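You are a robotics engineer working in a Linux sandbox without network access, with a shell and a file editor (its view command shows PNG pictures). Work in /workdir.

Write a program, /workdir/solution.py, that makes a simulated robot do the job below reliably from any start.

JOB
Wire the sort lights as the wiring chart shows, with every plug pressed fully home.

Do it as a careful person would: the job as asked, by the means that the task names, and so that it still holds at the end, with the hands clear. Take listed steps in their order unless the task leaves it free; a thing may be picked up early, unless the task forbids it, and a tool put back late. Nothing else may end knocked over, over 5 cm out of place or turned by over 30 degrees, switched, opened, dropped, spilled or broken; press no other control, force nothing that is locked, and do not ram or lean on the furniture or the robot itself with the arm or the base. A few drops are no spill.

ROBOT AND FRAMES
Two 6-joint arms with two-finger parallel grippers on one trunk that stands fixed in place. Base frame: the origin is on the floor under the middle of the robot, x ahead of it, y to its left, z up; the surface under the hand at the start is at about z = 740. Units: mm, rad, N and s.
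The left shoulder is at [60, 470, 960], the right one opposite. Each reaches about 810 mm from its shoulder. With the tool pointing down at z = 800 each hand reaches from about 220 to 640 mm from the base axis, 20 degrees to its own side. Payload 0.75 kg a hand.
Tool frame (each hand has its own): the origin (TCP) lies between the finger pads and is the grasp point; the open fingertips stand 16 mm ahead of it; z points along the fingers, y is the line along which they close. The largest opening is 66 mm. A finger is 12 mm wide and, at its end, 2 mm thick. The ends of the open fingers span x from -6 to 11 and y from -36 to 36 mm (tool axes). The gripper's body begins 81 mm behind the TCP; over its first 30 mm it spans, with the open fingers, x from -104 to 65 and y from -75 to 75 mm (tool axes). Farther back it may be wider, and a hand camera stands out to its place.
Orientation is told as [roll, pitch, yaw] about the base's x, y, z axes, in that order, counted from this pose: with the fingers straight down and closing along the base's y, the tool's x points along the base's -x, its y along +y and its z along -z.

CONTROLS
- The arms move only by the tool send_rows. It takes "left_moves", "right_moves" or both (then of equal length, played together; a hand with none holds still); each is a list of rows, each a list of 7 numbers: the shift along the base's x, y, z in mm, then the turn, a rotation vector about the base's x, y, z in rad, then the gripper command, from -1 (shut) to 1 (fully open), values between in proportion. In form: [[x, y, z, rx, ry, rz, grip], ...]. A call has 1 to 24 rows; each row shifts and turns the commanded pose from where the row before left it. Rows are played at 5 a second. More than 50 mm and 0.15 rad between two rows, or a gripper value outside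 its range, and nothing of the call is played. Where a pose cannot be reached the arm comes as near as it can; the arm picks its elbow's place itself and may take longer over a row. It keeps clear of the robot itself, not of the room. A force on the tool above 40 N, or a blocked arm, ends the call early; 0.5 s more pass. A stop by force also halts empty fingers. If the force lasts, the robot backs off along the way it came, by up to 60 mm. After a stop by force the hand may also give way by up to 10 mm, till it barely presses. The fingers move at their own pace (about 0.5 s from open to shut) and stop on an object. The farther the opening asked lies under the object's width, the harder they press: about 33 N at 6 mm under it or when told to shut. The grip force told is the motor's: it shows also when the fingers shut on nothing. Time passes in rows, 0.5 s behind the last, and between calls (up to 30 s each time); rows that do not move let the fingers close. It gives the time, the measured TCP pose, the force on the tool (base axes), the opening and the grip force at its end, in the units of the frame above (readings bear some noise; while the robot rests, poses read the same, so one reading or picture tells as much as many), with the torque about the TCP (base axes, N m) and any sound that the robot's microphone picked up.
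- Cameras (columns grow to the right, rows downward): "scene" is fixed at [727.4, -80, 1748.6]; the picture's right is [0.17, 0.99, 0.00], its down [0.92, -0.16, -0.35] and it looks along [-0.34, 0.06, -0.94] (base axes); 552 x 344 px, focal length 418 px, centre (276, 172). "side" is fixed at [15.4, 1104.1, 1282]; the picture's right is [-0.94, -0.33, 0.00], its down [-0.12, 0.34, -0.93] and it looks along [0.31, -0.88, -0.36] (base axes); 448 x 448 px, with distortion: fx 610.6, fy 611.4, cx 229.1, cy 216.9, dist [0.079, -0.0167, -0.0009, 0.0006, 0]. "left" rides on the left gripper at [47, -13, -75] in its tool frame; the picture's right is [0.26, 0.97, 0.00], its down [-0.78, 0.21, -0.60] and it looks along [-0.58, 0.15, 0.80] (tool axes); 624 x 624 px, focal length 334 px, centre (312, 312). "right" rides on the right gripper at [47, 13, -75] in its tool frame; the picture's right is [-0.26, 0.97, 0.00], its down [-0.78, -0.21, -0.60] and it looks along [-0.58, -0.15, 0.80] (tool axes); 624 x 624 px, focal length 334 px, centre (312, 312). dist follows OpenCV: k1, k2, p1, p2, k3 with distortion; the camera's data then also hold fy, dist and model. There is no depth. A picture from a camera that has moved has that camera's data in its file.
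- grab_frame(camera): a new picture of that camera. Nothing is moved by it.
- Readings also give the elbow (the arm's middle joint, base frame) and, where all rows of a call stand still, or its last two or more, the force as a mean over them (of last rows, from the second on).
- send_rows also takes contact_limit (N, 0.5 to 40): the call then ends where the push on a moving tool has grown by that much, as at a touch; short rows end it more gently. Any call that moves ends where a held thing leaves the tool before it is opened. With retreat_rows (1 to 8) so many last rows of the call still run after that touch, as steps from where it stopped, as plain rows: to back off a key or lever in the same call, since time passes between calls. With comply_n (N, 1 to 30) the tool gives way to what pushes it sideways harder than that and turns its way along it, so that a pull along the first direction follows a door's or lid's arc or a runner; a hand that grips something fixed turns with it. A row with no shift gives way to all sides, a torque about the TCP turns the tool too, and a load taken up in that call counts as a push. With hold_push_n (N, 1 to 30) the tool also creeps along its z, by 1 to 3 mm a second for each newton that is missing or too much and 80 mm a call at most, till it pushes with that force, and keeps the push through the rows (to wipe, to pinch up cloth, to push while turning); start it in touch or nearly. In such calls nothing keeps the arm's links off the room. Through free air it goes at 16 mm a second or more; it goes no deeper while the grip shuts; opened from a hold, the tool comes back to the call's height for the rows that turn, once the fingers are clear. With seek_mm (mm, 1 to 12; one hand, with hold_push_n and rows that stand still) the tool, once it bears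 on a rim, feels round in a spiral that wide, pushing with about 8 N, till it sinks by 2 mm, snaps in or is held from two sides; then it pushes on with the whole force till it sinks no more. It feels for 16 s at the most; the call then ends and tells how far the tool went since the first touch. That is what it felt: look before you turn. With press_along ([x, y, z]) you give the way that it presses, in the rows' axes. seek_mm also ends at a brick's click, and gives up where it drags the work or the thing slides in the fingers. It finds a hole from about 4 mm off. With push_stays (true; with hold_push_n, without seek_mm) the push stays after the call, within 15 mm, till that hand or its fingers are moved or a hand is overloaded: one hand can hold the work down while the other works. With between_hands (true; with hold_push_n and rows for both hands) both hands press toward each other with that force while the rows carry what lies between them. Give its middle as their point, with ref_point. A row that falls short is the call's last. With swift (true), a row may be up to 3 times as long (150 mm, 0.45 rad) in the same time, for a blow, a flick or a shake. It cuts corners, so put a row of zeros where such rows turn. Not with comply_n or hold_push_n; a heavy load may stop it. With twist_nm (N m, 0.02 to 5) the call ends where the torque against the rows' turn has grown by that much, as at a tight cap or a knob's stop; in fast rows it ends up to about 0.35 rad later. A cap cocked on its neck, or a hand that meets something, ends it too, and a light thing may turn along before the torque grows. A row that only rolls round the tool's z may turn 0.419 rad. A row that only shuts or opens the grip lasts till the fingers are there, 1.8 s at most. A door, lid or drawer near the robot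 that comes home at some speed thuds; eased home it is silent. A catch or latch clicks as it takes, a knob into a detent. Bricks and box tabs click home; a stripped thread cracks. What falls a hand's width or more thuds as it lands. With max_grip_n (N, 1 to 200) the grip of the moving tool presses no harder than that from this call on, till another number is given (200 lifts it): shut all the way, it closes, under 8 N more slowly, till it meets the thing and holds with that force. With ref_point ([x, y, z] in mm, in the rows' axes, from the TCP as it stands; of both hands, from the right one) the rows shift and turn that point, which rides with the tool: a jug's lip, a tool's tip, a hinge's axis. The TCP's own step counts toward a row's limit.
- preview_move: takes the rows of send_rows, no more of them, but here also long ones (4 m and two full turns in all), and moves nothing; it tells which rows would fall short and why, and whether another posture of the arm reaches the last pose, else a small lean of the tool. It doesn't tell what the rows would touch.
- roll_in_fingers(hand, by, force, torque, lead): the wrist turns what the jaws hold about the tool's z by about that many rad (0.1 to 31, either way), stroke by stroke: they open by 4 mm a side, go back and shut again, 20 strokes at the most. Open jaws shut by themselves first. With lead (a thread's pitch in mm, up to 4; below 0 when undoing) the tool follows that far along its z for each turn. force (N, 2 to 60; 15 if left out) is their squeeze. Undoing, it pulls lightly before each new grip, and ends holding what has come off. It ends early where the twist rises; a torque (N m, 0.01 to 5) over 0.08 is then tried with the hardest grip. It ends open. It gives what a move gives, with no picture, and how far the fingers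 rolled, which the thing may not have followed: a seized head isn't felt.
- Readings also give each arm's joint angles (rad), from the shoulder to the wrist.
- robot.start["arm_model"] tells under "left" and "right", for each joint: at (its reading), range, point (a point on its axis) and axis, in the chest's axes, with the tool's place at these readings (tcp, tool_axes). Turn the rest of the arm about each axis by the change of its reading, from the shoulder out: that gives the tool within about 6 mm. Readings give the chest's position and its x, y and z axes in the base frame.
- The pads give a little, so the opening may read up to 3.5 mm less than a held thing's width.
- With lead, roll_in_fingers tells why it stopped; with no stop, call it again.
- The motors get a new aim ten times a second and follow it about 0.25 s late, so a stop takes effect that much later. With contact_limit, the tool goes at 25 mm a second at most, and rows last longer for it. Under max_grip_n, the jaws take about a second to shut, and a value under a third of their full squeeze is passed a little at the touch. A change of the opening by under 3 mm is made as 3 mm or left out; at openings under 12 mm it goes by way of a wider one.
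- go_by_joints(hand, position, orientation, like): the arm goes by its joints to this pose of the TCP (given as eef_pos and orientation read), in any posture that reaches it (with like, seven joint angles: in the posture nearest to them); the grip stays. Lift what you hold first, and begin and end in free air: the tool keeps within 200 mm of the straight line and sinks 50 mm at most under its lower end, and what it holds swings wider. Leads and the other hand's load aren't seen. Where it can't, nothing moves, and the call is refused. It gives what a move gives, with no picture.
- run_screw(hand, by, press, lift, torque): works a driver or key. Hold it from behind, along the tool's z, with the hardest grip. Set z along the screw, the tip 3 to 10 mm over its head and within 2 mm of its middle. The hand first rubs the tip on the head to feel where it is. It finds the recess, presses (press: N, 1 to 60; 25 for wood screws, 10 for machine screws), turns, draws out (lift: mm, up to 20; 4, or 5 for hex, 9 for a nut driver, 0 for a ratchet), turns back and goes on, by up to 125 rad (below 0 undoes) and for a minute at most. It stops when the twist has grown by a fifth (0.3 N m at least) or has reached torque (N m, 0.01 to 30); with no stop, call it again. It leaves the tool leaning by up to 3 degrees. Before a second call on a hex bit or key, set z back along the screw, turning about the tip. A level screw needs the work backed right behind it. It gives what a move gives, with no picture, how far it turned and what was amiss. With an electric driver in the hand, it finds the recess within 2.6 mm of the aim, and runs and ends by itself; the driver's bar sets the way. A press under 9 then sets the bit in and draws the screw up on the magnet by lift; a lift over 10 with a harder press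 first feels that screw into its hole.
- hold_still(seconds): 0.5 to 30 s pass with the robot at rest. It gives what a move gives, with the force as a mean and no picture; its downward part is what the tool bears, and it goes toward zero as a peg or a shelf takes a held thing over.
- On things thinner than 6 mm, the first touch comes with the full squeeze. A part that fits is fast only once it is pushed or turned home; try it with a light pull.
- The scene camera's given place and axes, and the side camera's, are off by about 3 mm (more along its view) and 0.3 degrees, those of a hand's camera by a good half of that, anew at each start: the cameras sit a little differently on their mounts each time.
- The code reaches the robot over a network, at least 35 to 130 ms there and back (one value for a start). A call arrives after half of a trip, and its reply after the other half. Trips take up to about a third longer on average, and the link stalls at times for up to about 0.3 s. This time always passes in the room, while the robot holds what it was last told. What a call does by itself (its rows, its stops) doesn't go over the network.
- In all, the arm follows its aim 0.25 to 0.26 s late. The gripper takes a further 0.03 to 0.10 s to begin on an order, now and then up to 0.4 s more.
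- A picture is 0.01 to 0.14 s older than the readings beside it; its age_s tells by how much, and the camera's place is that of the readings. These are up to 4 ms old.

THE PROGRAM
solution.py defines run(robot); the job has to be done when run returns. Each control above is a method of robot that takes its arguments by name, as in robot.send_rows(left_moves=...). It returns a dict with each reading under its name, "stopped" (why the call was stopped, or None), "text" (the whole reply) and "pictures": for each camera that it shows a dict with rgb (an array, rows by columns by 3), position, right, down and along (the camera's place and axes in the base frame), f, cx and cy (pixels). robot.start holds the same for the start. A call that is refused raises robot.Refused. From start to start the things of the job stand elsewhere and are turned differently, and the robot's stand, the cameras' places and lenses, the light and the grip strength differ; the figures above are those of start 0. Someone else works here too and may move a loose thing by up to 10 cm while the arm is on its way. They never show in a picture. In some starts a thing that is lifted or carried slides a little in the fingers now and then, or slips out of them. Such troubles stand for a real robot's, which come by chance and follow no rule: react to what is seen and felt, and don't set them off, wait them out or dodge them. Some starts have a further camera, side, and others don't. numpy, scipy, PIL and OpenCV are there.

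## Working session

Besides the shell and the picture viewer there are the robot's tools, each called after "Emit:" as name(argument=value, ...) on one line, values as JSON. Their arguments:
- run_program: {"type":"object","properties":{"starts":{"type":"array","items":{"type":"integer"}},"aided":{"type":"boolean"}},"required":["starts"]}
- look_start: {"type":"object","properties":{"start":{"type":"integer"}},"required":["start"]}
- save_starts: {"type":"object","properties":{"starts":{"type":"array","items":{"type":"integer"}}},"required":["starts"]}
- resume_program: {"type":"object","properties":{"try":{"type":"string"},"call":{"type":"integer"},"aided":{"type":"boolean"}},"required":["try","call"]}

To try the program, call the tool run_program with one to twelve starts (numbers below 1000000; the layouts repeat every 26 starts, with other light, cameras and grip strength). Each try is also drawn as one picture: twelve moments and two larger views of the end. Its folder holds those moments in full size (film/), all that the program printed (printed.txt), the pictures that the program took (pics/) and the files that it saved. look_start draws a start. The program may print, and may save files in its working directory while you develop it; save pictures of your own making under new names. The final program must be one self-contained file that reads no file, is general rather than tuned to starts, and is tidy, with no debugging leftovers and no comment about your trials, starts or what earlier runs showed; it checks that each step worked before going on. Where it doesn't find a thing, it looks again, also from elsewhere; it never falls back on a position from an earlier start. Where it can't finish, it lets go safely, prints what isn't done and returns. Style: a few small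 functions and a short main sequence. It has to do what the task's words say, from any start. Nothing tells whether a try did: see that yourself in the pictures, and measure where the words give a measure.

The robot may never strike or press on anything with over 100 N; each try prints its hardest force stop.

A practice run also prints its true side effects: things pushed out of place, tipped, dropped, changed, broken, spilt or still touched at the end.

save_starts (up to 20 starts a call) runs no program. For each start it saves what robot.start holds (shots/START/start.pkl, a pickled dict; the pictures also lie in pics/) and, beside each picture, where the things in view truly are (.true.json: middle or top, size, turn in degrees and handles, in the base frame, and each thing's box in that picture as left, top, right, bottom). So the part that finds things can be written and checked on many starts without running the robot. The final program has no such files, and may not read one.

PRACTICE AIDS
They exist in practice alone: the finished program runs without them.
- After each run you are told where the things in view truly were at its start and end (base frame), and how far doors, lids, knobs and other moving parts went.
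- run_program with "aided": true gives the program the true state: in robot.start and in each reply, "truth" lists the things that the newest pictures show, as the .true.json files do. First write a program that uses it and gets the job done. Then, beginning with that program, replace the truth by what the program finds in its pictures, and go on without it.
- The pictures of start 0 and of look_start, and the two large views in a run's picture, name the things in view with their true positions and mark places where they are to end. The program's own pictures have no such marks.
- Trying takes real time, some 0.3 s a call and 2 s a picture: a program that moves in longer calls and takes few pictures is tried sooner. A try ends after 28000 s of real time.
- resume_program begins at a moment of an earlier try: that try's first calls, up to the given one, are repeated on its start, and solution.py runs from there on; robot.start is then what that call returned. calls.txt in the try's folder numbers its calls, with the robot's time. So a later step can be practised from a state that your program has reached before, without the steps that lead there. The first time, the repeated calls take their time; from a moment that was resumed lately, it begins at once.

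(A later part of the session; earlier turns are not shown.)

Emit:
run_program(starts=[200,201,202,203,204,205,206,207,208,209,210,211])

```text
start 200: the program ran to its end; ended at 1182 s after 978 calls; force stops 0; side effects: none; picture: runs/043_start200/film.png
truly, at the start (base frame, mm): power lead middle [285.0, 255.0, 745.0]; power plug middle [391.0, 270.0, 746.0], turned -97.0 degrees; power plug middle [382.0, 219.0, 746.0], turned -97.0 degrees; scanner lead middle [286.0, -65.0, 745.0]; scanner plug middle [363.0, 9.0, 746.0], turned -57.0 degrees; scanner plug middle [387.0, -39.0, 747.0], turned -61.0 degrees; link lead middle [288.0, 396.0, 743.0]; link plug middle [396.0, 391.0, 747.0], turned -107.0 degrees; link plug middle [381.0, 341.0, 747.0], turned -107.0 degrees; link lead middle [288.0, 182.0, 745.0]; link plug middle [391.0, 154.0, 747.0], turned -117.0 degrees; link plug middle [368.0, 108.0, 747.0], turned -120.0 degrees; link lead middle [320.0, -100.0, 743.0]; link plug middle [427.0, -98.0, 747.0], turned -102.0 degrees; link plug middle [416.0, -149.0, 747.0], turned -100.0 degrees; link lead middle [323.0, -202.0, 743.0]
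truly, at the end (base frame, mm): power lead middle [498.0, 254.0, 815.0]; power plug middle [505.0, 192.0, 796.0], turned 90.0 degrees; power plug middle [505.0, 370.0, 796.0], turned -1.0 degrees; scanner lead middle [487.0, 191.0, 802.0]; scanner plug middle [505.0, 142.0, 797.0], turned 90.0 degrees; scanner plug middle [505.0, 280.0, 797.0], turned -92.0 degrees; link lead middle [487.0, 14.0, 803.0]; link plug middle [505.0, 92.0, 794.0], turned 90.0 degrees; link plug middle [505.0, 22.0, 794.0], turned 90.0 degrees; link lead middle [474.0, -75.0, 874.0]; link plug middle [505.0, -22.0, 794.0], turned 89.0 degrees; link plug middle [505.0, -76.0, 794.0], turned -90.0 degrees; link lead middle [522.0, -99.0, 828.0]; link plug middle [505.0, -174.0, 794.0], turned -89.0 degrees; link plug middle [505.0, -120.0, 794.0], turned 90.0 degrees; link lead middle [502.0, -229.0, 884.0]
SCANNER DATA - CONTROLLER DATA: this hand cannot bring the plug to its socket as it holds it
SCANNER DATA - CONTROLLER DATA: the arm has not arrived
SCANNER DATA - CONTROLLER DATA: this hand cannot bring the plug to its socket as it holds it
All leads are wired and their plugs are home.

start 201: the program ran to its end; ended at 1071 s after 949 calls; force stops 0; side effects: none; picture: runs/043_start201/film.png
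truly, at the start (base frame, mm): power lead middle [356.0, 210.0, 743.0]; power plug middle [440.0, 275.0, 746.0], turned -66.0 degrees; power plug middle [461.0, 227.0, 746.0], turned -66.0 degrees; scanner lead middle [372.0, 35.0, 744.0]; scanner plug middle [473.0, 62.0, 746.0], turned -88.0 degrees; scanner plug middle [475.0, 10.0, 746.0], turned -91.0 degrees; link lead middle [330.0, 368.0, 743.0]; link plug middle [436.0, 380.0, 747.0], turned -97.0 degrees; link plug middle [430.0, 329.0, 747.0], turned -97.0 degrees; link lead middle [347.0, 101.0, 745.0]; link plug middle [429.0, 177.0, 747.0], turned -60.0 degrees; link plug middle [445.0, 130.0, 747.0], turned -58.0 degrees; link lead middle [373.0, -76.0, 743.0]; link plug middle [480.0, -71.0, 747.0], turned -101.0 degrees; link plug middle [470.0, -122.0, 747.0], turned -101.0 degrees; link lead middle [292.0, -237.0, 743.0]
truly, at the end (base frame, mm): power lead middle [549.0, 313.0, 811.0]; power plug middle [555.0, 242.0, 796.0], turned 90.0 degrees; power plug middle [555.0, 420.0, 796.0], turned -1.0 degrees; scanner lead middle [541.0, 226.0, 809.0]; scanner plug middle [555.0, 330.0, 797.0], turned 90.0 degrees; scanner plug middle [555.0, 193.0, 797.0], turned 90.0 degrees; link lead middle [540.0, 60.0, 811.0]; link plug middle [555.0, 142.0, 794.0], turned 89.0 degrees; link plug middle [555.0, 73.0, 794.0], turned 90.0 degrees; link lead middle [538.0, -23.0, 884.0]; link plug middle [555.0, 28.0, 794.0], turned 89.0 degrees; link plug middle [555.0, -26.0, 794.0], turned -89.0 degrees; link lead middle [537.0, -79.0, 795.0]; link plug middle [555.0, -125.0, 794.0], turned -90.0 degrees; link plug middle [555.0, -70.0, 794.0], turned 90.0 degrees; link lead middle [599.0, -166.0,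 859.0]
B OUT - C IN: this hand cannot bring the plug to its socket as it holds it
B OUT - C IN: this hand cannot bring the plug to its socket as it holds it
CONTROLLER OUT - A IN: this hand cannot bring the plug to its socket as it holds it
All leads are wired and their plugs are home.

start 202: the program ran to its end; ended at 1044 s after 861 calls; force stops 0; side effects: none; picture: runs/043_start202/film.png
truly, at the start (base frame, mm): power lead middle [361.0, 229.0, 743.0]; power plug middle [462.0, 200.0, 746.0], turned -120.0 degrees; power plug middle [435.0, 155.0, 746.0], turned -120.0 degrees; scanner lead middle [364.0, -104.0, 743.0]; scanner plug middle [460.0, -60.0, 746.0], turned -80.0 degrees; scanner plug middle [469.0, -112.0, 746.0], turned -80.0 degrees; link lead middle [345.0, 323.0, 743.0]; link plug middle [449.0, 352.0, 747.0], turned -88.0 degrees; link plug middle [450.0, 300.0, 747.0], turned -88.0 degrees; link lead middle [323.0, 29.0, 743.0]; link plug middle [427.0, 59.0, 747.0], turned -88.0 degrees; link plug middle [429.0, 7.0, 747.0], turned -88.0 degrees; link lead middle [354.0, -198.0, 743.0]; link plug middle [460.0, -178.0, 747.0], turned -93.0 degrees; link plug middle [457.0, -230.0, 747.0], turned -93.0 degrees; link lead middle [298.0, -330.0, 743.0]
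truly, at the end (base frame, mm): power lead middle [568.0, 236.0, 872.0]; power plug middle [556.0, 320.0, 796.0], turned -180.0 degrees; power plug middle [555.0, 142.0, 796.0], turned 91.0 degrees; scanner lead middle [543.0, 126.0, 811.0]; scanner plug middle [555.0, 230.0, 797.0], turned 90.0 degrees; scanner plug middle [555.0, 93.0, 797.0], turned 89.0 degrees; link lead middle [527.0, -14.0, 877.0]; link plug middle [555.0, 43.0, 794.0], turned 90.0 degrees; link plug middle [555.0, -28.0, 794.0], turned -91.0 degrees; link lead middle [537.0, -82.0, 796.0]; link plug middle [555.0, -126.0, 794.0], turned -91.0 degrees; link plug middle [555.0, -72.0, 794.0], turned 90.0 degrees; link lead middle [556.0, -146.0, 819.0]; link plug middle [555.0, -171.0, 794.0], turned 90.0 degrees; link plug middle [555.0, -224.0, 794.0], turned 90.0 degrees; link lead middle [566.0, -241.0, 841.0]
A OUT - B IN: this hand cannot bring the plug to its socket as it holds it
A OUT - B IN: this hand cannot bring the plug to its socket as it holds it
CONTROLLER OUT - A IN: this hand cannot bring the plug to its socket as it holds it
SCANNER DATA - CONTROLLER DATA: this hand cannot bring the plug to its socket as it holds it
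All leads are wired and their plugs are home.

start 203: the program ran to its end; ended at 963 s after 804 calls; force stops 0; side effects: none; picture: runs/043_start203/film.png
truly, at the start (base frame, mm): power lead middle [325.0, 317.0, 743.0]; power plug middle [417.0, 367.0, 746.0], turned -76.0 degrees; power plug middle [430.0, 317.0, 746.0], turned -76.0 degrees; scanner lead middle [337.0, 122.0, 743.0]; scanner plug middle [430.0, 171.0, 746.0], turned -77.0 degrees; scanner plug middle [442.0, 120.0, 746.0], turned -77.0 degrees; link lead middle [367.0, 495.0, 743.0]; link plug middle [474.0, 504.0, 747.0], turned -99.0 degrees; link plug middle [466.0, 453.0, 747.0], turned -99.0 degrees; link lead middle [340.0, 236.0, 743.0]; link plug middle [440.0, 277.0, 747.0], turned -81.0 degrees; link plug middle [447.0, 225.0, 747.0], turned -81.0 degrees; link lead middle [257.0, 18.0, 743.0]; link plug middle [347.0, 76.0, 747.0], turned -71.0 degrees; link plug middle [364.0, 27.0, 747.0], turned -71.0 degrees; link lead middle [339.0, -76.0, 743.0]
truly, at the end (base frame, mm): power lead middle [547.0, 400.0, 821.0]; power plug middle [555.0, 520.0, 796.0], turned 88.0 degrees; power plug middle [555.0, 342.0, 796.0], turned 90.0 degrees; scanner lead middle [539.0, 327.0, 811.0]; scanner plug middle [555.0, 430.0, 797.0], turned 88.0 degrees; scanner plug middle [555.0, 293.0, 797.0], turned 89.0 degrees; link lead middle [609.0, 205.0, 828.0]; link plug middle [555.0, 172.0, 794.0], turned 90.0 degrees; link plug middle [555.0, 242.0, 794.0], turned -90.0 degrees; link lead middle [535.0, 64.0, 800.0]; link plug middle [555.0, 128.0, 794.0], turned 90.0 degrees; link plug middle [555.0, 74.0, 794.0], turned 90.0 degrees; link lead middle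 [525.0, 2.0, 863.0]; link plug middle [555.0, 30.0, 794.0], turned -91.0 degrees; link plug middle [555.0, -24.0, 794.0], turned 90.0 degrees; link lead middle [533.0, -64.0, 799.0]
C OUT - D IN: this hand cannot bring the plug to its socket as it holds it
A OUT - B IN: this hand cannot bring the plug to its socket as it holds it
All leads are wired and their plugs are home.

start 204: the program ran to its end; ended at 3904 s after 2993 calls; force stops 3, the hardest at 40 N; side effects: none; picture: runs/043_start204/film.png
truly, at the start (base frame, mm): power lead middle [341.0, 214.0, 744.0]; power plug middle [410.0, 293.0, 746.0], turned -55.0 degrees; power plug middle [440.0, 251.0, 746.0], turned -55.0 degrees; scanner lead middle [318.0, 90.0, 743.0]; scanner plug middle [419.0, 64.0, 746.0], turned -119.0 degrees; scanner plug middle [394.0, 18.0, 746.0], turned -119.0 degrees; link lead middle [380.0, 427.0, 743.0]; link plug middle [484.0, 455.0, 747.0], turned -89.0 degrees; link plug middle [485.0, 403.0, 747.0], turned -89.0 degrees; link lead middle [324.0, 170.0, 744.0]; link plug middle [432.0, 173.0, 747.0], turned -102.0 degrees; link plug middle [420.0, 122.0, 747.0], turned -102.0 degrees; link lead middle [370.0, -103.0, 743.0]; link plug middle [472.0, -67.0, 747.0], turned -84.0 degrees; link plug middle [477.0, -119.0, 747.0], turned -84.0 degrees; link lead middle [288.0, -162.0, 743.0]
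truly, at the end (base frame, mm): power lead middle [563.0, 335.0, 816.0]; power plug middle [555.0, 420.0, 796.0], turned 180.0 degrees; power plug middle [555.0, 242.0, 796.0], turned -90.0 degrees; scanner lead middle [591.0, 268.0, 859.0]; scanner plug middle [555.0, 330.0, 797.0], turned 89.0 degrees; scanner plug middle [555.0, 192.0, 797.0], turned 90.0 degrees; link lead middle [467.0, 117.0, 772.0]; link plug middle [409.0, 196.0, 749.0], turned 71.0 degrees; link plug middle [555.0, 72.0, 796.0], turned 90.0 degrees; link lead middle [574.0, 48.0, 825.0]; link plug middle [555.0, -25.0, 794.0], turned -90.0 degrees; link plug middle [555.0, 28.0, 794.0], turned 90.0 degrees; link lead middle [543.0, -46.0, 810.0]; link plug middle [555.0, -70.0, 794.0], turned 91.0 degrees; link plug middle [555.0, -124.0, 794.0], turned 91.0 degrees; link lead middle [553.0, -178.0, 807.0]
s hand cannot bring the plug to its socket as it holds it
SCANNER DATA - CONTROLLER DATA: the fingers do not come down beside the plug
SCANNER DATA - CONTROLLER DATA: the plug sits badly in the fingers
SCANNER DATA - CONTROLLER DATA: this hand cannot bring the plug to its socket as it holds it
SCANNER DATA - CONTROLLER DATA: the fingers do not come down beside the plug
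SCANNER DATA - CONTROLLER DATA: the arm has not arrived
SCANNER DATA - CONTROLLER DATA: this hand cannot bring the plug to its socket as it holds it
SCANNER DATA - CONTROLLER DATA: this hand cannot bring the plug to its socket as it holds it
POWER DC - CONTROLLER DC: the plug is not where it was seen
POWER DC - CONTROLLER DC: the plug is not where it was seen
POWER DC - CONTROLLER DC: the plug is not where it was seen
POWER DC - CONTROLLER DC: the plug is not where it was seen
POWER DC - CONTROLLER DC: the plug is not where it was seen
POWER DC - CONTROLLER DC: the plug is not where it was seen
POWER DC - CONTROLLER DC: the plug is not where it was seen
pressing in D IN: the fingers have slid off the plug
pressing in D IN: the fingers have slid off the plug
pressing in D IN: the fingers have slid off the plug
pressing in D IN: the fingers have slid off the plug
D IN: the plug sits badly in the fingers
C OUT - D IN: the other end of the lead in C OUT is not found
CONTROLLER OUT - A IN: the arm has not arrived
CONTROLLER OUT - A IN: this hand cannot bring the plug to its socket as it holds it
CONTROLLER OUT - A IN: the arm has not arrived
CONTROLLER OUT - A IN: the plug sits badly in the fingers
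CONTROLLER OUT - A IN: the arm has not arrived
CONTROLLER OUT - A IN: this hand cannot bring the plug to its socket as it holds it
CONTROLLER OUT - A IN: the arm has not arrived
CONTROLLER OUT - A IN: the arm has not arrived
CONTROLLER OUT - A IN: the arm has not arrived
CONTROLLER OUT - A IN: the arm has not arrived
CONTROLLER OUT - A IN: this hand cannot bring the plug to its socket as it holds it
CONTROLLER OUT - A IN: stopped in row 5 (left hand): the force on the tool passed its limit at 40 N (the readings are from after the stop); the commanded pose is now the measured one
CONTROLLER OUT - A IN: the arm has not arrived
CONTROLLER OUT - A IN: this hand cannot bring the plug to its socket as it holds it
CONTROLLER OUT - A IN: the plug is not where it was seen
CONTROLLER OUT - A IN: no link lead is found
CONTROLLER OUT - A IN: no link lead is found
Not done: no plug is home in CONTROLLER OUT, A IN.

start 205: the program ran to its end; ended at 978 s after 841 calls; force stops 0; side effects: none; picture: runs/043_start205/film.png
truly, at the start (base frame, mm): power lead middle [289.0, 302.0, 743.0]; power plug middle [391.0, 329.0, 746.0], turned -89.0 degrees; power plug middle [392.0, 277.0, 746.0], turned -89.0 degrees; scanner lead middle [272.0, 35.0, 743.0]; scanner plug middle [350.0, 106.0, 746.0], turned -62.0 degrees; scanner plug middle [375.0, 60.0, 746.0], turned -62.0 degrees; link lead middle [302.0, 406.0, 743.0]; link plug middle [404.0, 441.0, 747.0], turned -85.0 degrees; link plug middle [408.0, 389.0, 747.0], turned -85.0 degrees; link lead middle [289.0, 163.0, 743.0]; link plug middle [371.0, 234.0, 747.0], turned -63.0 degrees; link plug middle [394.0, 187.0, 747.0], turned -63.0 degrees; link lead middle [278.0, -72.0, 744.0];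 link plug middle [373.0, -9.0, 747.0], turned -67.0 degrees; link plug middle [376.0, -56.0, 747.0], turned -61.0 degrees; link lead middle [283.0, -132.0, 744.0]
truly, at the end (base frame, mm): power lead middle [498.0, 350.0, 821.0]; power plug middle [505.0, 470.0, 796.0], turned 89.0 degrees; power plug middle [505.0, 292.0, 797.0], turned 91.0 degrees; scanner lead middle [491.0, 277.0, 809.0]; scanner plug middle [505.0, 379.0, 797.0], turned 90.0 degrees; scanner plug middle [505.0, 242.0, 797.0], turned 88.0 degrees; link lead middle [495.0, 104.0, 820.0]; link plug middle [505.0, 192.0, 794.0], turned 89.0 degrees; link plug middle [505.0, 122.0, 794.0], turned 90.0 degrees; link lead middle [484.0, 14.0, 799.0]; link plug middle [505.0, 78.0, 794.0], turned 90.0 degrees; link plug middle [505.0, 24.0, 794.0], turned 90.0 degrees; link lead middle [515.0, 9.0, 826.0]; link plug middle [505.0, -74.0, 794.0], turned -90.0 degrees; link plug middle [505.0, -20.0, 794.0], turned 90.0 degrees; link lead middle [496.0, -87.0, 827.0]
C OUT - D IN: the fingers do not come down beside the plug
SCANNER DATA - CONTROLLER DATA: this hand cannot bring the plug to its socket as it holds it
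All leads are wired and their plugs are home.

start 206: the program ran to its end; ended at 986 s after 836 calls; force stops 0; side effects: none; picture: runs/043_start206/film.png
truly, at the start (base frame, mm): power lead middle [328.0, 264.0, 743.0]; power plug middle [427.0, 298.0, 746.0], turned -86.0 degrees; power plug middle [432.0, 246.0, 746.0], turned -85.0 degrees; scanner lead middle [343.0, 63.0, 743.0]; scanner plug middle [447.0, 76.0, 746.0], turned -97.0 degrees; scanner plug middle [441.0, 24.0, 746.0], turned -97.0 degrees; link lead middle [341.0, 421.0, 743.0]; link plug middle [448.0, 433.0, 747.0], turned -97.0 degrees; link plug middle [442.0, 381.0, 747.0], turned -97.0 degrees; link lead middle [341.0, 156.0, 743.0]; link plug middle [447.0, 175.0, 747.0], turned -94.0 degrees; link plug middle [444.0, 123.0, 747.0], turned -94.0 degrees; link lead middle [315.0, -29.0, 743.0]; link plug middle [421.0, -44.0, 747.0], turned -112.0 degrees; link plug middle [402.0, -92.0, 747.0], turned -112.0 degrees; link lead middle [315.0, -204.0, 743.0]
truly, at the end (base frame, mm): power lead middle [548.0, 307.0, 816.0]; power plug middle [555.0, 420.0, 796.0], turned 179.0 degrees; power plug middle [555.0, 242.0, 796.0], turned 90.0 degrees; scanner lead middle [577.0, 261.0, 870.0]; scanner plug middle [555.0, 193.0, 797.0], turned 90.0 degrees; scanner plug middle [555.0, 330.0, 797.0], turned -90.0 degrees; link lead middle [534.0, 66.0, 805.0]; link plug middle [555.0, 142.0, 794.0], turned 90.0 degrees; link plug middle [555.0, 72.0, 794.0], turned 90.0 degrees; link lead middle [535.0, -24.0, 882.0]; link plug middle [555.0, 28.0, 794.0], turned 89.0 degrees; link plug middle [555.0, -26.0, 794.0], turned -90.0 degrees; link lead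 middle [528.0, -67.0, 795.0]; link plug middle [555.0, -124.0, 794.0], turned -90.0 degrees; link plug middle [555.0, -70.0, 794.0], turned 90.0 degrees; link lead middle [553.0, -141.0, 830.0]
B OUT - C IN: this hand cannot bring the plug to its socket as it holds it
CONTROLLER OUT - A IN: this hand cannot bring the plug to its socket as it holds it
All leads are wired and their plugs are home.

start 207: the program ran to its end; ended at 1045 s after 890 calls; force stops 0; side effects: none; picture: runs/043_start207/film.png
truly, at the start (base frame, mm): power lead middle [321.0, 164.0, 743.0]; power plug middle [425.0, 196.0, 746.0], turned -81.0 degrees; power plug middle [420.0, 152.0, 746.0], turned -82.0 degrees; scanner lead middle [356.0, -106.0, 743.0]; scanner plug middle [450.0, -58.0, 746.0], turned -78.0 degrees; scanner plug middle [461.0, -109.0, 746.0], turned -77.0 degrees; link lead middle [338.0, 353.0, 743.0]; link plug middle [445.0, 343.0, 747.0], turned -109.0 degrees; link plug middle [428.0, 294.0, 747.0], turned -109.0 degrees; link lead middle [370.0, 81.0, 743.0]; link plug middle [478.0, 90.0, 747.0], turned -96.0 degrees; link plug middle [468.0, 40.0, 747.0], turned -102.0 degrees; link lead middle [375.0, -211.0, 743.0]; link plug middle [475.0, -174.0, 747.0], turned -84.0 degrees; link plug middle [481.0, -225.0, 747.0], turned -84.0 degrees; link lead middle [305.0, -279.0, 743.0]
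truly, at the end (base frame, mm): power lead middle [550.0, 207.0, 816.0]; power plug middle [555.0, 320.0, 796.0], turned 178.0 degrees; power plug middle [555.0, 142.0, 796.0], turned 90.0 degrees; scanner lead middle [567.0, 160.0, 873.0]; scanner plug middle [555.0, 92.0, 797.0], turned 90.0 degrees; scanner plug middle [555.0, 229.0, 797.0], turned -90.0 degrees; link lead middle [549.0, -43.0, 815.0]; link plug middle [555.0, -28.0, 794.0], turned 91.0 degrees; link plug middle [555.0, 42.0, 794.0], turned 90.0 degrees; link lead middle [538.0, -83.0, 796.0]; link plug middle [555.0, -126.0, 794.0], turned -90.0 degrees; link plug middle [555.0, -72.0, 794.0], turned 90.0 degrees; link lead middle [599.0, -205.0, 799.0]; link plug middle [555.0, -170.0, 794.0], turned 90.0 degrees; link plug middle [555.0, -224.0, 794.0], turned 90.0 degrees; link lead middle [559.0, -277.0, 885.0]
A OUT - B IN: this hand cannot bring the plug to its socket as it holds it
A OUT - B IN: this hand cannot bring the plug to its socket as it holds it
A OUT - B IN: this hand cannot bring the plug to its socket as it holds it
A OUT - B IN: this hand cannot bring the plug to its socket as it holds it
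CONTROLLER OUT - A IN: this hand cannot bring the plug to its socket as it holds it
SCANNER DATA - CONTROLLER DATA: this hand cannot bring the plug to its socket as it holds it
All leads are wired and their plugs are home.

start 208: the program ran to its end; ended at 1062 s after 939 calls; force stops 0; side effects: none; picture: runs/043_start208/film.png
truly, at the start (base frame, mm): power lead middle [345.0, 251.0, 743.0]; power plug middle [450.0, 262.0, 746.0], turned -98.0 degrees; power plug middle [443.0, 211.0, 746.0], turned -98.0 degrees; scanner lead middle [327.0, -27.0, 743.0]; scanner plug middle [425.0, 13.0, 746.0], turned -82.0 degrees; scanner plug middle [432.0, -39.0, 746.0], turned -82.0 degrees; link lead middle [302.0, 339.0, 743.0]; link plug middle [408.0, 353.0, 747.0], turned -96.0 degrees; link plug middle [403.0, 301.0, 747.0], turned -96.0 degrees; link lead middle [323.0, 94.0, 743.0]; link plug middle [420.0, 139.0, 747.0], turned -79.0 degrees; link plug middle [430.0, 88.0, 747.0], turned -79.0 degrees; link lead middle [288.0, -157.0, 745.0]; link plug middle [379.0, -95.0, 747.0], turned -70.0 degrees; link plug middle [395.0, -153.0, 750.0], turned -72.0 degrees; link lead middle [366.0, -184.0, 743.0]
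truly, at the end (base frame, mm): power lead middle [567.0, 285.0, 872.0]; power plug middle [556.0, 370.0, 797.0], turned 179.0 degrees; power plug middle [555.0, 192.0, 796.0], turned 90.0 degrees; scanner lead middle [558.0, 177.0, 817.0]; scanner plug middle [555.0, 142.0, 797.0], turned 89.0 degrees; scanner plug middle [555.0, 280.0, 797.0], turned -90.0 degrees; link lead middle [535.0, 18.0, 801.0]; link plug middle [555.0, 92.0, 794.0], turned 89.0 degrees; link plug middle [555.0, 22.0, 794.0], turned 90.0 degrees; link lead middle [539.0, -29.0, 796.0]; link plug middle [555.0, -76.0, 794.0], turned -90.0 degrees; link plug middle [555.0, -22.0, 794.0], turned 90.0 degrees; link lead middle [588.0, -166.0, 823.0]; link plug middle [555.0, -119.0, 794.0], turned 89.0 degrees; link plug middle [555.0, -174.0, 794.0], turned 90.0 degrees; link lead middle [579.0, -245.0, 885.0]
CONTROLLER OUT - A IN: this hand cannot bring the plug to its socket as it holds it
CONTROLLER OUT - A IN: this hand cannot bring the plug to its socket as it holds it
CONTROLLER OUT - A IN: the plug does not find the socket CONTROLLER OUT
All leads are wired and their plugs are home.

start 209: the program ran to its end; ended at 983 s after 819 calls; force stops 0; side effects: none; picture: runs/043_start209/film.png
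truly, at the start (base frame, mm): power lead middle [326.0, 208.0, 743.0]; power plug middle [429.0, 230.0, 746.0], turned -92.0 degrees; power plug middle [428.0, 178.0, 746.0], turned -92.0 degrees; scanner lead middle [266.0, -38.0, 743.0]; scanner plug middle [341.0, 36.0, 747.0], turned -59.0 degrees; scanner plug middle [367.0, -9.0, 746.0], turned -60.0 degrees; link lead middle [303.0, 370.0, 743.0]; link plug middle [404.0, 333.0, 747.0], turned -124.0 degrees; link plug middle [375.0, 290.0, 747.0], turned -124.0 degrees; link lead middle [310.0, 43.0, 743.0]; link plug middle [407.0, 91.0, 747.0], turned -77.0 degrees; link plug middle [418.0, 40.0, 747.0], turned -77.0 degrees; link lead middle [246.0, -187.0, 743.0]; link plug middle [321.0, -110.0, 747.0], turned -58.0 degrees; link plug middle [349.0, -154.0, 747.0], turned -58.0 degrees; link lead middle [321.0, -250.0, 743.0]
truly, at the end (base frame, mm): power lead middle [500.0, 256.0, 815.0]; power plug middle [505.0, 370.0, 796.0], turned 178.0 degrees; power plug middle [505.0, 192.0, 796.0], turned 88.0 degrees; scanner lead middle [520.0, 184.0, 860.0]; scanner plug middle [505.0, 142.0, 797.0], turned 90.0 degrees; scanner plug middle [505.0, 280.0, 797.0], turned -91.0 degrees; link lead middle [553.0, 66.0, 874.0]; link plug middle [505.0, 22.0, 794.0], turned 90.0 degrees; link plug middle [505.0, 92.0, 794.0], turned 90.0 degrees; link lead middle [490.0, -31.0, 797.0]; link plug middle [505.0, -76.0, 794.0], turned -90.0 degrees; link plug middle [505.0, -22.0, 794.0], turned 90.0 degrees; link lead middle [510.0, -156.0, 884.0]; link plug middle [505.0, -174.0, 794.0], turned -90.0 degrees; link plug middle [505.0, -120.0, 794.0], turned 91.0 degrees; link lead middle [487.0, -200.0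, 805.0]
C OUT - D IN: this hand cannot bring the plug to its socket as it holds it
A OUT - B IN: this hand cannot bring the plug to its socket as it holds it
All leads are wired and their plugs are home.

start 210: the program ran to its end; ended at 1012 s after 864 calls; force stops 0; side effects: none; picture: runs/043_start210/film.png
truly, at the start (base frame, mm): power lead middle [346.0, 219.0, 743.0]; power plug middle [440.0, 267.0, 746.0], turned -77.0 degrees; power plug middle [452.0, 216.0, 746.0], turned -77.0 degrees; scanner lead middle [342.0, 43.0, 743.0]; scanner plug middle [439.0, 84.0, 746.0], turned -81.0 degrees; scanner plug middle [446.0, 33.0, 746.0], turned -81.0 degrees; link lead middle [271.0, 313.0, 743.0]; link plug middle [378.0, 328.0, 747.0], turned -96.0 degrees; link plug middle [372.0, 276.0, 747.0], turned -96.0 degrees; link lead middle [373.0, 140.0, 743.0]; link plug middle [474.0, 176.0, 747.0], turned -84.0 degrees; link plug middle [479.0, 124.0, 747.0], turned -84.0 degrees; link lead middle [359.0, -105.0, 743.0]; link plug middle [452.0, -51.0, 747.0], turned -73.0 degrees; link plug middle [467.0, -101.0, 747.0], turned -73.0 degrees; link lead middle [354.0, -242.0, 743.0]
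truly, at the end (base frame, mm): power lead middle [585.0, 337.0, 879.0]; power plug middle [555.0, 242.0, 796.0], turned 90.0 degrees; power plug middle [555.0, 420.0, 796.0], turned 91.0 degrees; scanner lead middle [543.0, 225.0, 811.0]; scanner plug middle [555.0, 330.0, 797.0], turned 90.0 degrees; scanner plug middle [555.0, 193.0, 797.0], turned 90.0 degrees; link lead middle [534.0, 69.0, 800.0]; link plug middle [555.0, 72.0, 794.0], turned 90.0 degrees; link plug middle [555.0, 142.0, 794.0], turned -90.0 degrees; link lead middle [596.0, -15.0, 879.0]; link plug middle [555.0, -26.0, 794.0], turned 90.0 degrees; link plug middle [555.0, 29.0, 794.0], turned 91.0 degrees; link lead middle [544.0, -51.0, 803.0]; link plug middle [555.0, -69.0, 794.0], turned 90.0 degrees; link plug middle [555.0, -124.0, 794.0], turned 90.0 degrees; link lead middle [545.0, -140.0, 821.0]
B OUT - C IN: this hand cannot bring the plug to its socket as it holds it
B OUT - C IN: this hand cannot bring the plug to its socket as it holds it
B OUT - C IN: this hand cannot bring the plug to its socket as it holds it
B OUT - C IN: this hand cannot bring the plug to its socket as it holds it
C OUT - D IN: this hand cannot bring the plug to its socket as it holds it
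All leads are wired and their plugs are home.

start 211: the program ran to its end; ended at 1057 s after 846 calls; force stops 0; side effects: none; picture: runs/043_start211/film.png
truly, at the start (base frame, mm): power lead middle [291.0, 275.0, 744.0]; power plug middle [388.0, 320.0, 746.0], turned -79.0 degrees; power plug middle [395.0, 268.0, 747.0], turned -77.0 degrees; scanner lead middle [321.0, 68.0, 743.0]; scanner plug middle [424.0, 49.0, 746.0], turned -115.0 degrees; scanner plug middle [402.0, 1.0, 746.0], turned -115.0 degrees; link lead middle [296.0, 407.0, 743.0]; link plug middle [397.0, 444.0, 747.0], turned -84.0 degrees; link plug middle [403.0, 392.0, 747.0], turned -84.0 degrees; link lead middle [327.0, 226.0, 743.0]; link plug middle [427.0, 186.0, 747.0], turned -125.0 degrees; link plug middle [396.0, 144.0, 747.0], turned -125.0 degrees; link lead middle [266.0, -60.0, 743.0]; link plug middle [372.0, -77.0, 747.0], turned -113.0 degrees; link plug middle [351.0, -125.0, 747.0], turned -113.0 degrees; link lead middle [272.0, -185.0, 743.0]
truly, at the end (base frame, mm): power lead middle [505.0, 301.0, 829.0]; power plug middle [505.0, 242.0, 796.0], turned 90.0 degrees; power plug middle [505.0, 420.0, 796.0], turned 0.0 degrees; scanner lead middle [548.0, 259.0, 844.0]; scanner plug middle [505.0, 329.0, 797.0], turned 89.0 degrees; scanner plug middle [505.0, 192.0, 797.0], turned 91.0 degrees; link lead middle [492.0, 98.0, 804.0]; link plug middle [505.0, 142.0, 794.0], turned -89.0 degrees; link plug middle [505.0, 72.0, 794.0], turned 90.0 degrees; link lead middle [508.0, -33.0, 815.0]; link plug middle [505.0, 28.0, 794.0], turned 90.0 degrees; link plug middle [505.0, -27.0, 794.0], turned 90.0 degrees; link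 lead middle [547.0, -61.0, 808.0]; link plug middle [505.0, -124.0, 794.0], turned 90.0 degrees; link plug middle [505.0, -70.0, 794.0], turned 90.0 degrees; link lead middle [526.0, -144.0, 844.0]
A OUT - B IN: this hand cannot bring the plug to its socket as it holds it
CONTROLLER OUT - A IN: this hand cannot bring the plug to its socket as it holds it
All leads are wired and their plugs are home.
```

```bash
cd /workdir && cat runs/043_start204/printed.txt | cut -c1-200; ls runs/043_start204 runs/043_start204/pics | head -40; ls runs/043_start204/pics | wc -l; cat dev/pm.py; head -30 runs/043_start204/calls.txt
```

```text
B OUT - C IN: this hand cannot bring the plug to its socket as it holds it
C OUT - D IN: the plug in D IN is hidden from near by
D OUT - BUZZER IN: the plug does not find the socket BUZZER IN
CONTROLLER OUT - A IN: this hand cannot bring the plug to its socket as it holds it
CONTROLLER OUT - A IN: this hand cannot bring the plug to its socket as it holds it
CONTROLLER OUT - A IN: this hand cannot bring the plug to its socket as it holds it
CONTROLLER OUT - A IN: this hand cannot bring the plug to its socket as it holds it
CONTROLLER OUT - A IN: this hand cannot bring the plug to its socket as it holds it
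CONTROLLER OUT - A IN: this hand cannot bring the plug to its socket as it holds it
CONTROLLER OUT - A IN: this hand cannot bring the plug to its socket as it holds it
CONTROLLER OUT - A IN: this hand cannot bring the plug to its socket as it holds it
CONTROLLER OUT - A IN: this hand cannot bring the plug to its socket as it holds it
CONTROLLER OUT - A IN: the fingers do not come down beside the plug
CONTROLLER OUT - A IN: the arm has not arrived
CONTROLLER OUT - A IN: this hand cannot bring the plug to its socket as it holds it
CONTROLLER OUT - A IN: the arm has not arrived
CONTROLLER OUT - A IN: stopped in row 1 (left hand): the force on the tool passed its limit at 40 N (the readings are from after the stop); the commanded pose is now the measured one
CONTROLLER OUT - A IN: the arm has not arrived
CONTROLLER OUT - A IN: this hand cannot bring the plug to its socket as it holds it
CONTROLLER OUT - A IN: the arm has not arrived
CONTROLLER OUT - A IN: this hand cannot bring the plug to its socket as it holds it
CONTROLLER OUT - A IN: the arm has not arrived
CONTROLLER OUT - A IN: this hand cannot bring the plug to its socket as it holds it
CONTROLLER OUT - A IN: the arm has not arrived
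CONTROLLER OUT - A IN: the arm has not arrived
CONTROLLER OUT - A IN: the arm has not arrived
SCANNER DATA - CONTROLLER DATA: this hand cannot bring the plug to its socket as it holds it
SCANNER DATA - CONTROLLER DATA: the fingers do not come down beside the plug
SCANNER DATA - CONTROLLER DATA: the plug sits badly in the fingers
SCANNER DATA - CONTROLLER DATA: this hand cannot bring the plug to its socket as it holds it
SCANNER DATA - CONTROLLER DATA: the fingers do not come down beside the plug
SCANNER DATA - CONTROLLER DATA: the arm has not arrived
SCANNER DATA - CONTROLLER DATA: this hand cannot bring the plug to its socket as it holds it
SCANNER DATA - CONTROLLER DATA: this hand cannot bring the plug to its socket as it holds it
POWER DC - CONTROLLER DC: the plug is not where it was seen
POWER DC - CONTROLLER DC: the plug is not where it was seen
POWER DC - CONTROLLER DC: the plug is not where it was seen
POWER DC - CONTROLLER DC: the plug is not where it was seen
POWER DC - CONTROLLER DC: the plug is not where it was seen
POWER DC - CONTROLLER DC: the plug is not where it was seen
POWER DC - CONTROLLER DC: the plug is not where it was seen
pressing in D IN: the fingers have slid off the plug
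pressing in D IN: the fingers have slid off the plug
pressing in D IN: the fingers have slid off the plug
pressing in D IN: the fingers have slid off the plug
D IN: the plug sits badly in the fingers
C OUT - D IN: the other end of the lead in C OUT is not found
CONTROLLER OUT - A IN: the arm has not arrived
CONTROLLER OUT - A IN: this hand cannot bring the plug to its socket as it holds it
CONTROLLER OUT - A IN: the arm has not arrived
CONTROLLER OUT - A IN: the plug sits badly in the fingers
CONTROLLER OUT - A IN: the arm has not arrived
CONTROLLER OUT - A IN: this hand cannot bring the plug to its socket as it holds it
CONTROLLER OUT - A IN: the arm has not arrived
CONTROLLER OUT - A IN: the arm has not arrived
CONTROLLER OUT - A IN: the arm has not arrived
CONTROLLER OUT - A IN: the arm has not arrived
CONTROLLER OUT - A IN: this hand cannot bring the plug to its socket as it holds it
CONTROLLER OUT - A IN: stopped in row 5 (left hand): the force on the tool passed its limit at 40 N (the readings are from after the stop); the commanded pose is now the measured one
CONTROLLER OUT - A IN: the arm has not arrived
CONTROLLER OUT - A IN: this hand cannot bring the plug to its socket as it holds it
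CONTROLLER OUT - A IN: the plug is not where it was seen
CONTROLLER OUT - A IN: no link lead is found
CONTROLLER OUT - A IN: no link lead is found
Not done: no plug is home in CONTROLLER OUT, A IN.
runs/043_start204:
calls.txt
film
film.png
pics
printed.txt
solution.py

runs/043_start204/pics:
000_left.json
000_left.png
000_right.json
000_right.png
000_scene.json
000_scene.png
000_side.json
000_side.png
003_left.json
003_left.png
006_left.json
006_left.png
008_left.json
008_left.png
016_left.json
016_left.png
023_right.json
023_right.png
026_right.json
026_right.png
028_right.json
028_right.png
031_right.json
031_right.png
035_left.json
035_left.png
037_left.json
037_left.png
039_left.json
039_left.png
043_right.json
818
import sys,glob,cv2,numpy as np,os
a=sys.argv[1:]; cols,size=6,260
while a[0].startswith('-'):
    k=a.pop(0); v=int(a.pop(0))
    if k=='-c': cols=v
    else: size=v
run=glob.glob(f'/workdir/runs/{a[0]}*')[0]
fs=[f for f in sorted(glob.glob(run+'/pics/*.png'),key=lambda f:int(os.path.basename(f).split('_')[0])) if not os.path.basename(f).startswith('000')]
gr=[l.split()[:2] for l in open(run+'/calls.txt') if 'grab_frame' in l]
ims=[]
for s in a[1:]:
    lo,hi=map(float,(s.split('-')*2)[:2])
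    for f,(n,t) in zip(fs,gr):
        if lo<=float(t)<=hi+.99:
            im=cv2.imread(f); im=cv2.resize((255*(im/255)**.7).astype(np.uint8),(size,size),interpolation=cv2.INTER_AREA)[::-1,::-1].copy()
            cv2.putText(im,f'{os.path.basename(f)[:5]} c{n} {t}s',(3,14),0,.45,(0,255,255),1); ims.append(im)
while len(ims)%cols: ims.append(0*ims[0])
cv2.imwrite('/workdir/dev/a.png',np.vstack([np.hstack(ims[i:i+cols]) for i in range(0,len(ims),cols)]))
print(len(fs),len(gr),len(ims))
1 2.1 s go_by_joints
2 3.8 s go_by_joints
3 3.9 s grab_frame
4 8.3 s go_by_joints
5 8.4 s grab_frame
6 12.8 s go_by_joints
7 12.9 s grab_frame
8 14.6 s go_by_joints
9 16.1 s go_by_joints
10 17.6 s go_by_joints
11 19.0 s go_by_joints
12 20.5 s go_by_joints
13 20.6 s grab_frame
14 22.8 s go_by_joints
15 24.4 s go_by_joints
16 25.9 s go_by_joints
17 27.4 s go_by_joints
18 29.1 s go_by_joints
19 29.2 s grab_frame
20 33.6 s go_by_joints
21 33.7 s grab_frame
22 38.1 s go_by_joints
23 38.2 s grab_frame
24 42.0 s go_by_joints
25 42.1 s grab_frame
26 45.7 s go_by_joints
27 47.8 s go_by_joints
28 47.9 s grab_frame
29 49.8 s go_by_joints
30 49.9 s grab_frame
```

View /workdir/runs/043_start204/film.png

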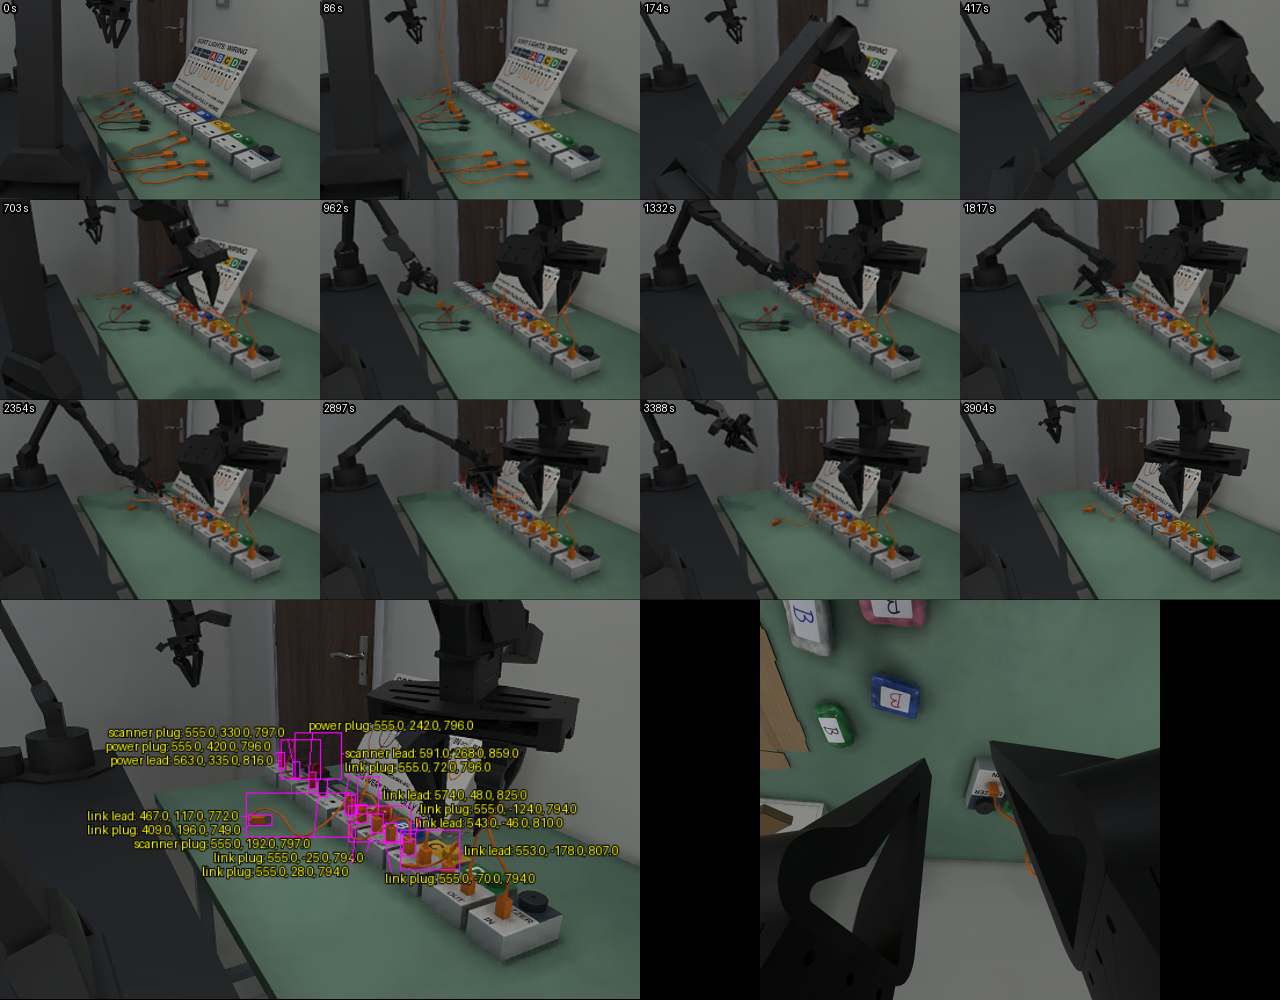

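```bash
cd /workdir/dev && python3 pm.py -c 7 -s 230 043_start204 680-1000
```

```text
405 405 28
```

View /workdir/dev/a.png

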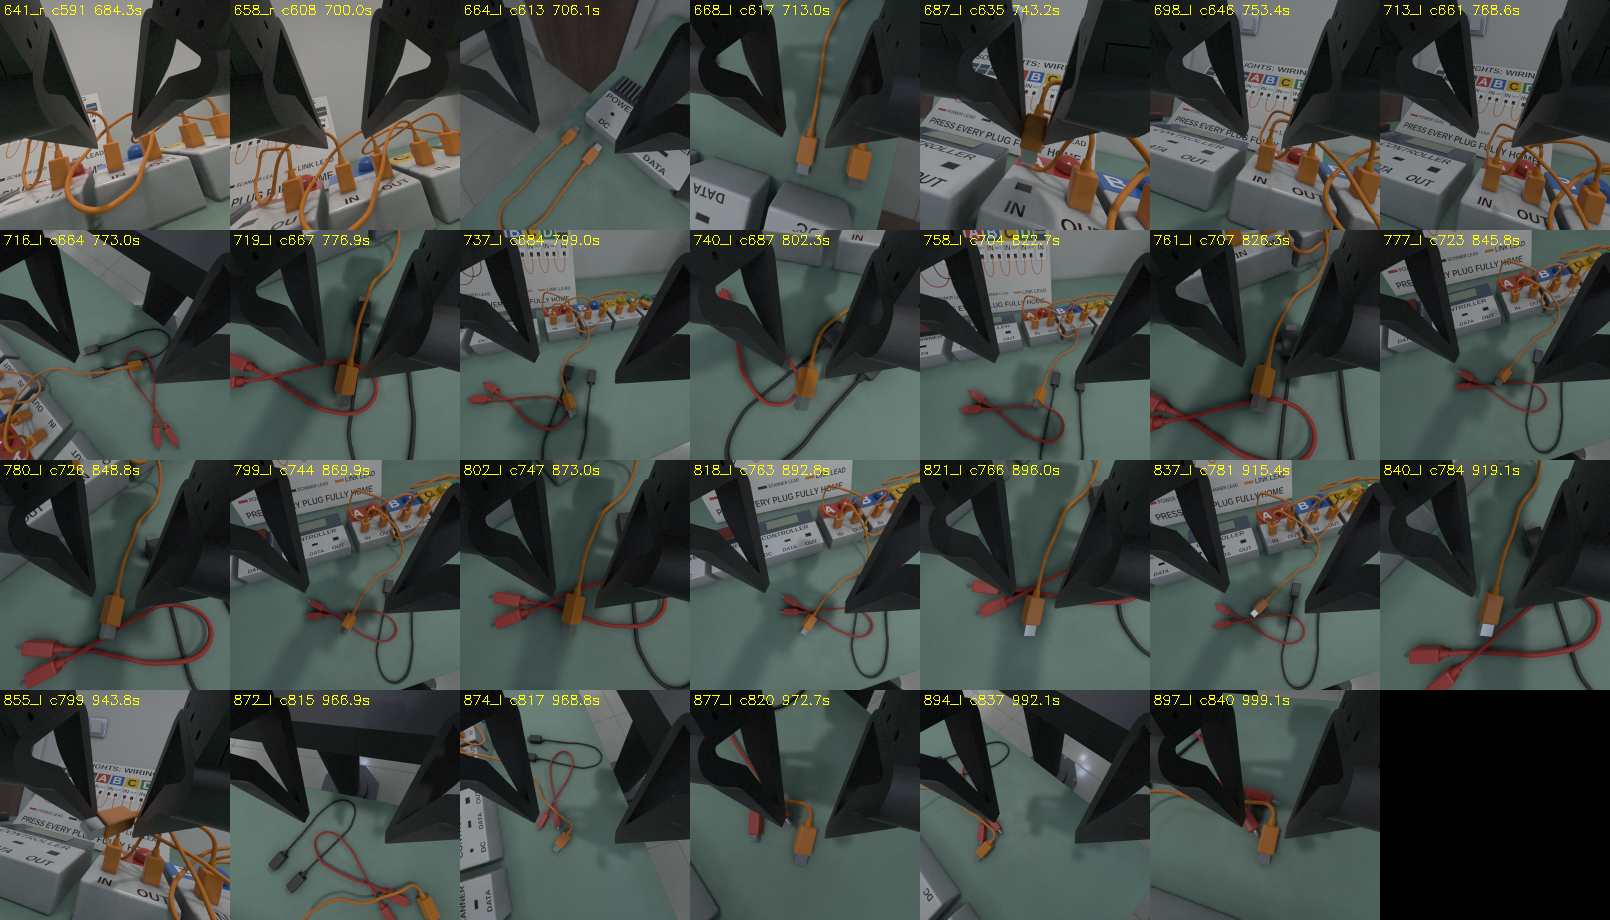

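```bash
cd /workdir/dev && python3 pm.py -c 8 -s 220 043_start204 1000-1700
```

```text
405 405 48
```

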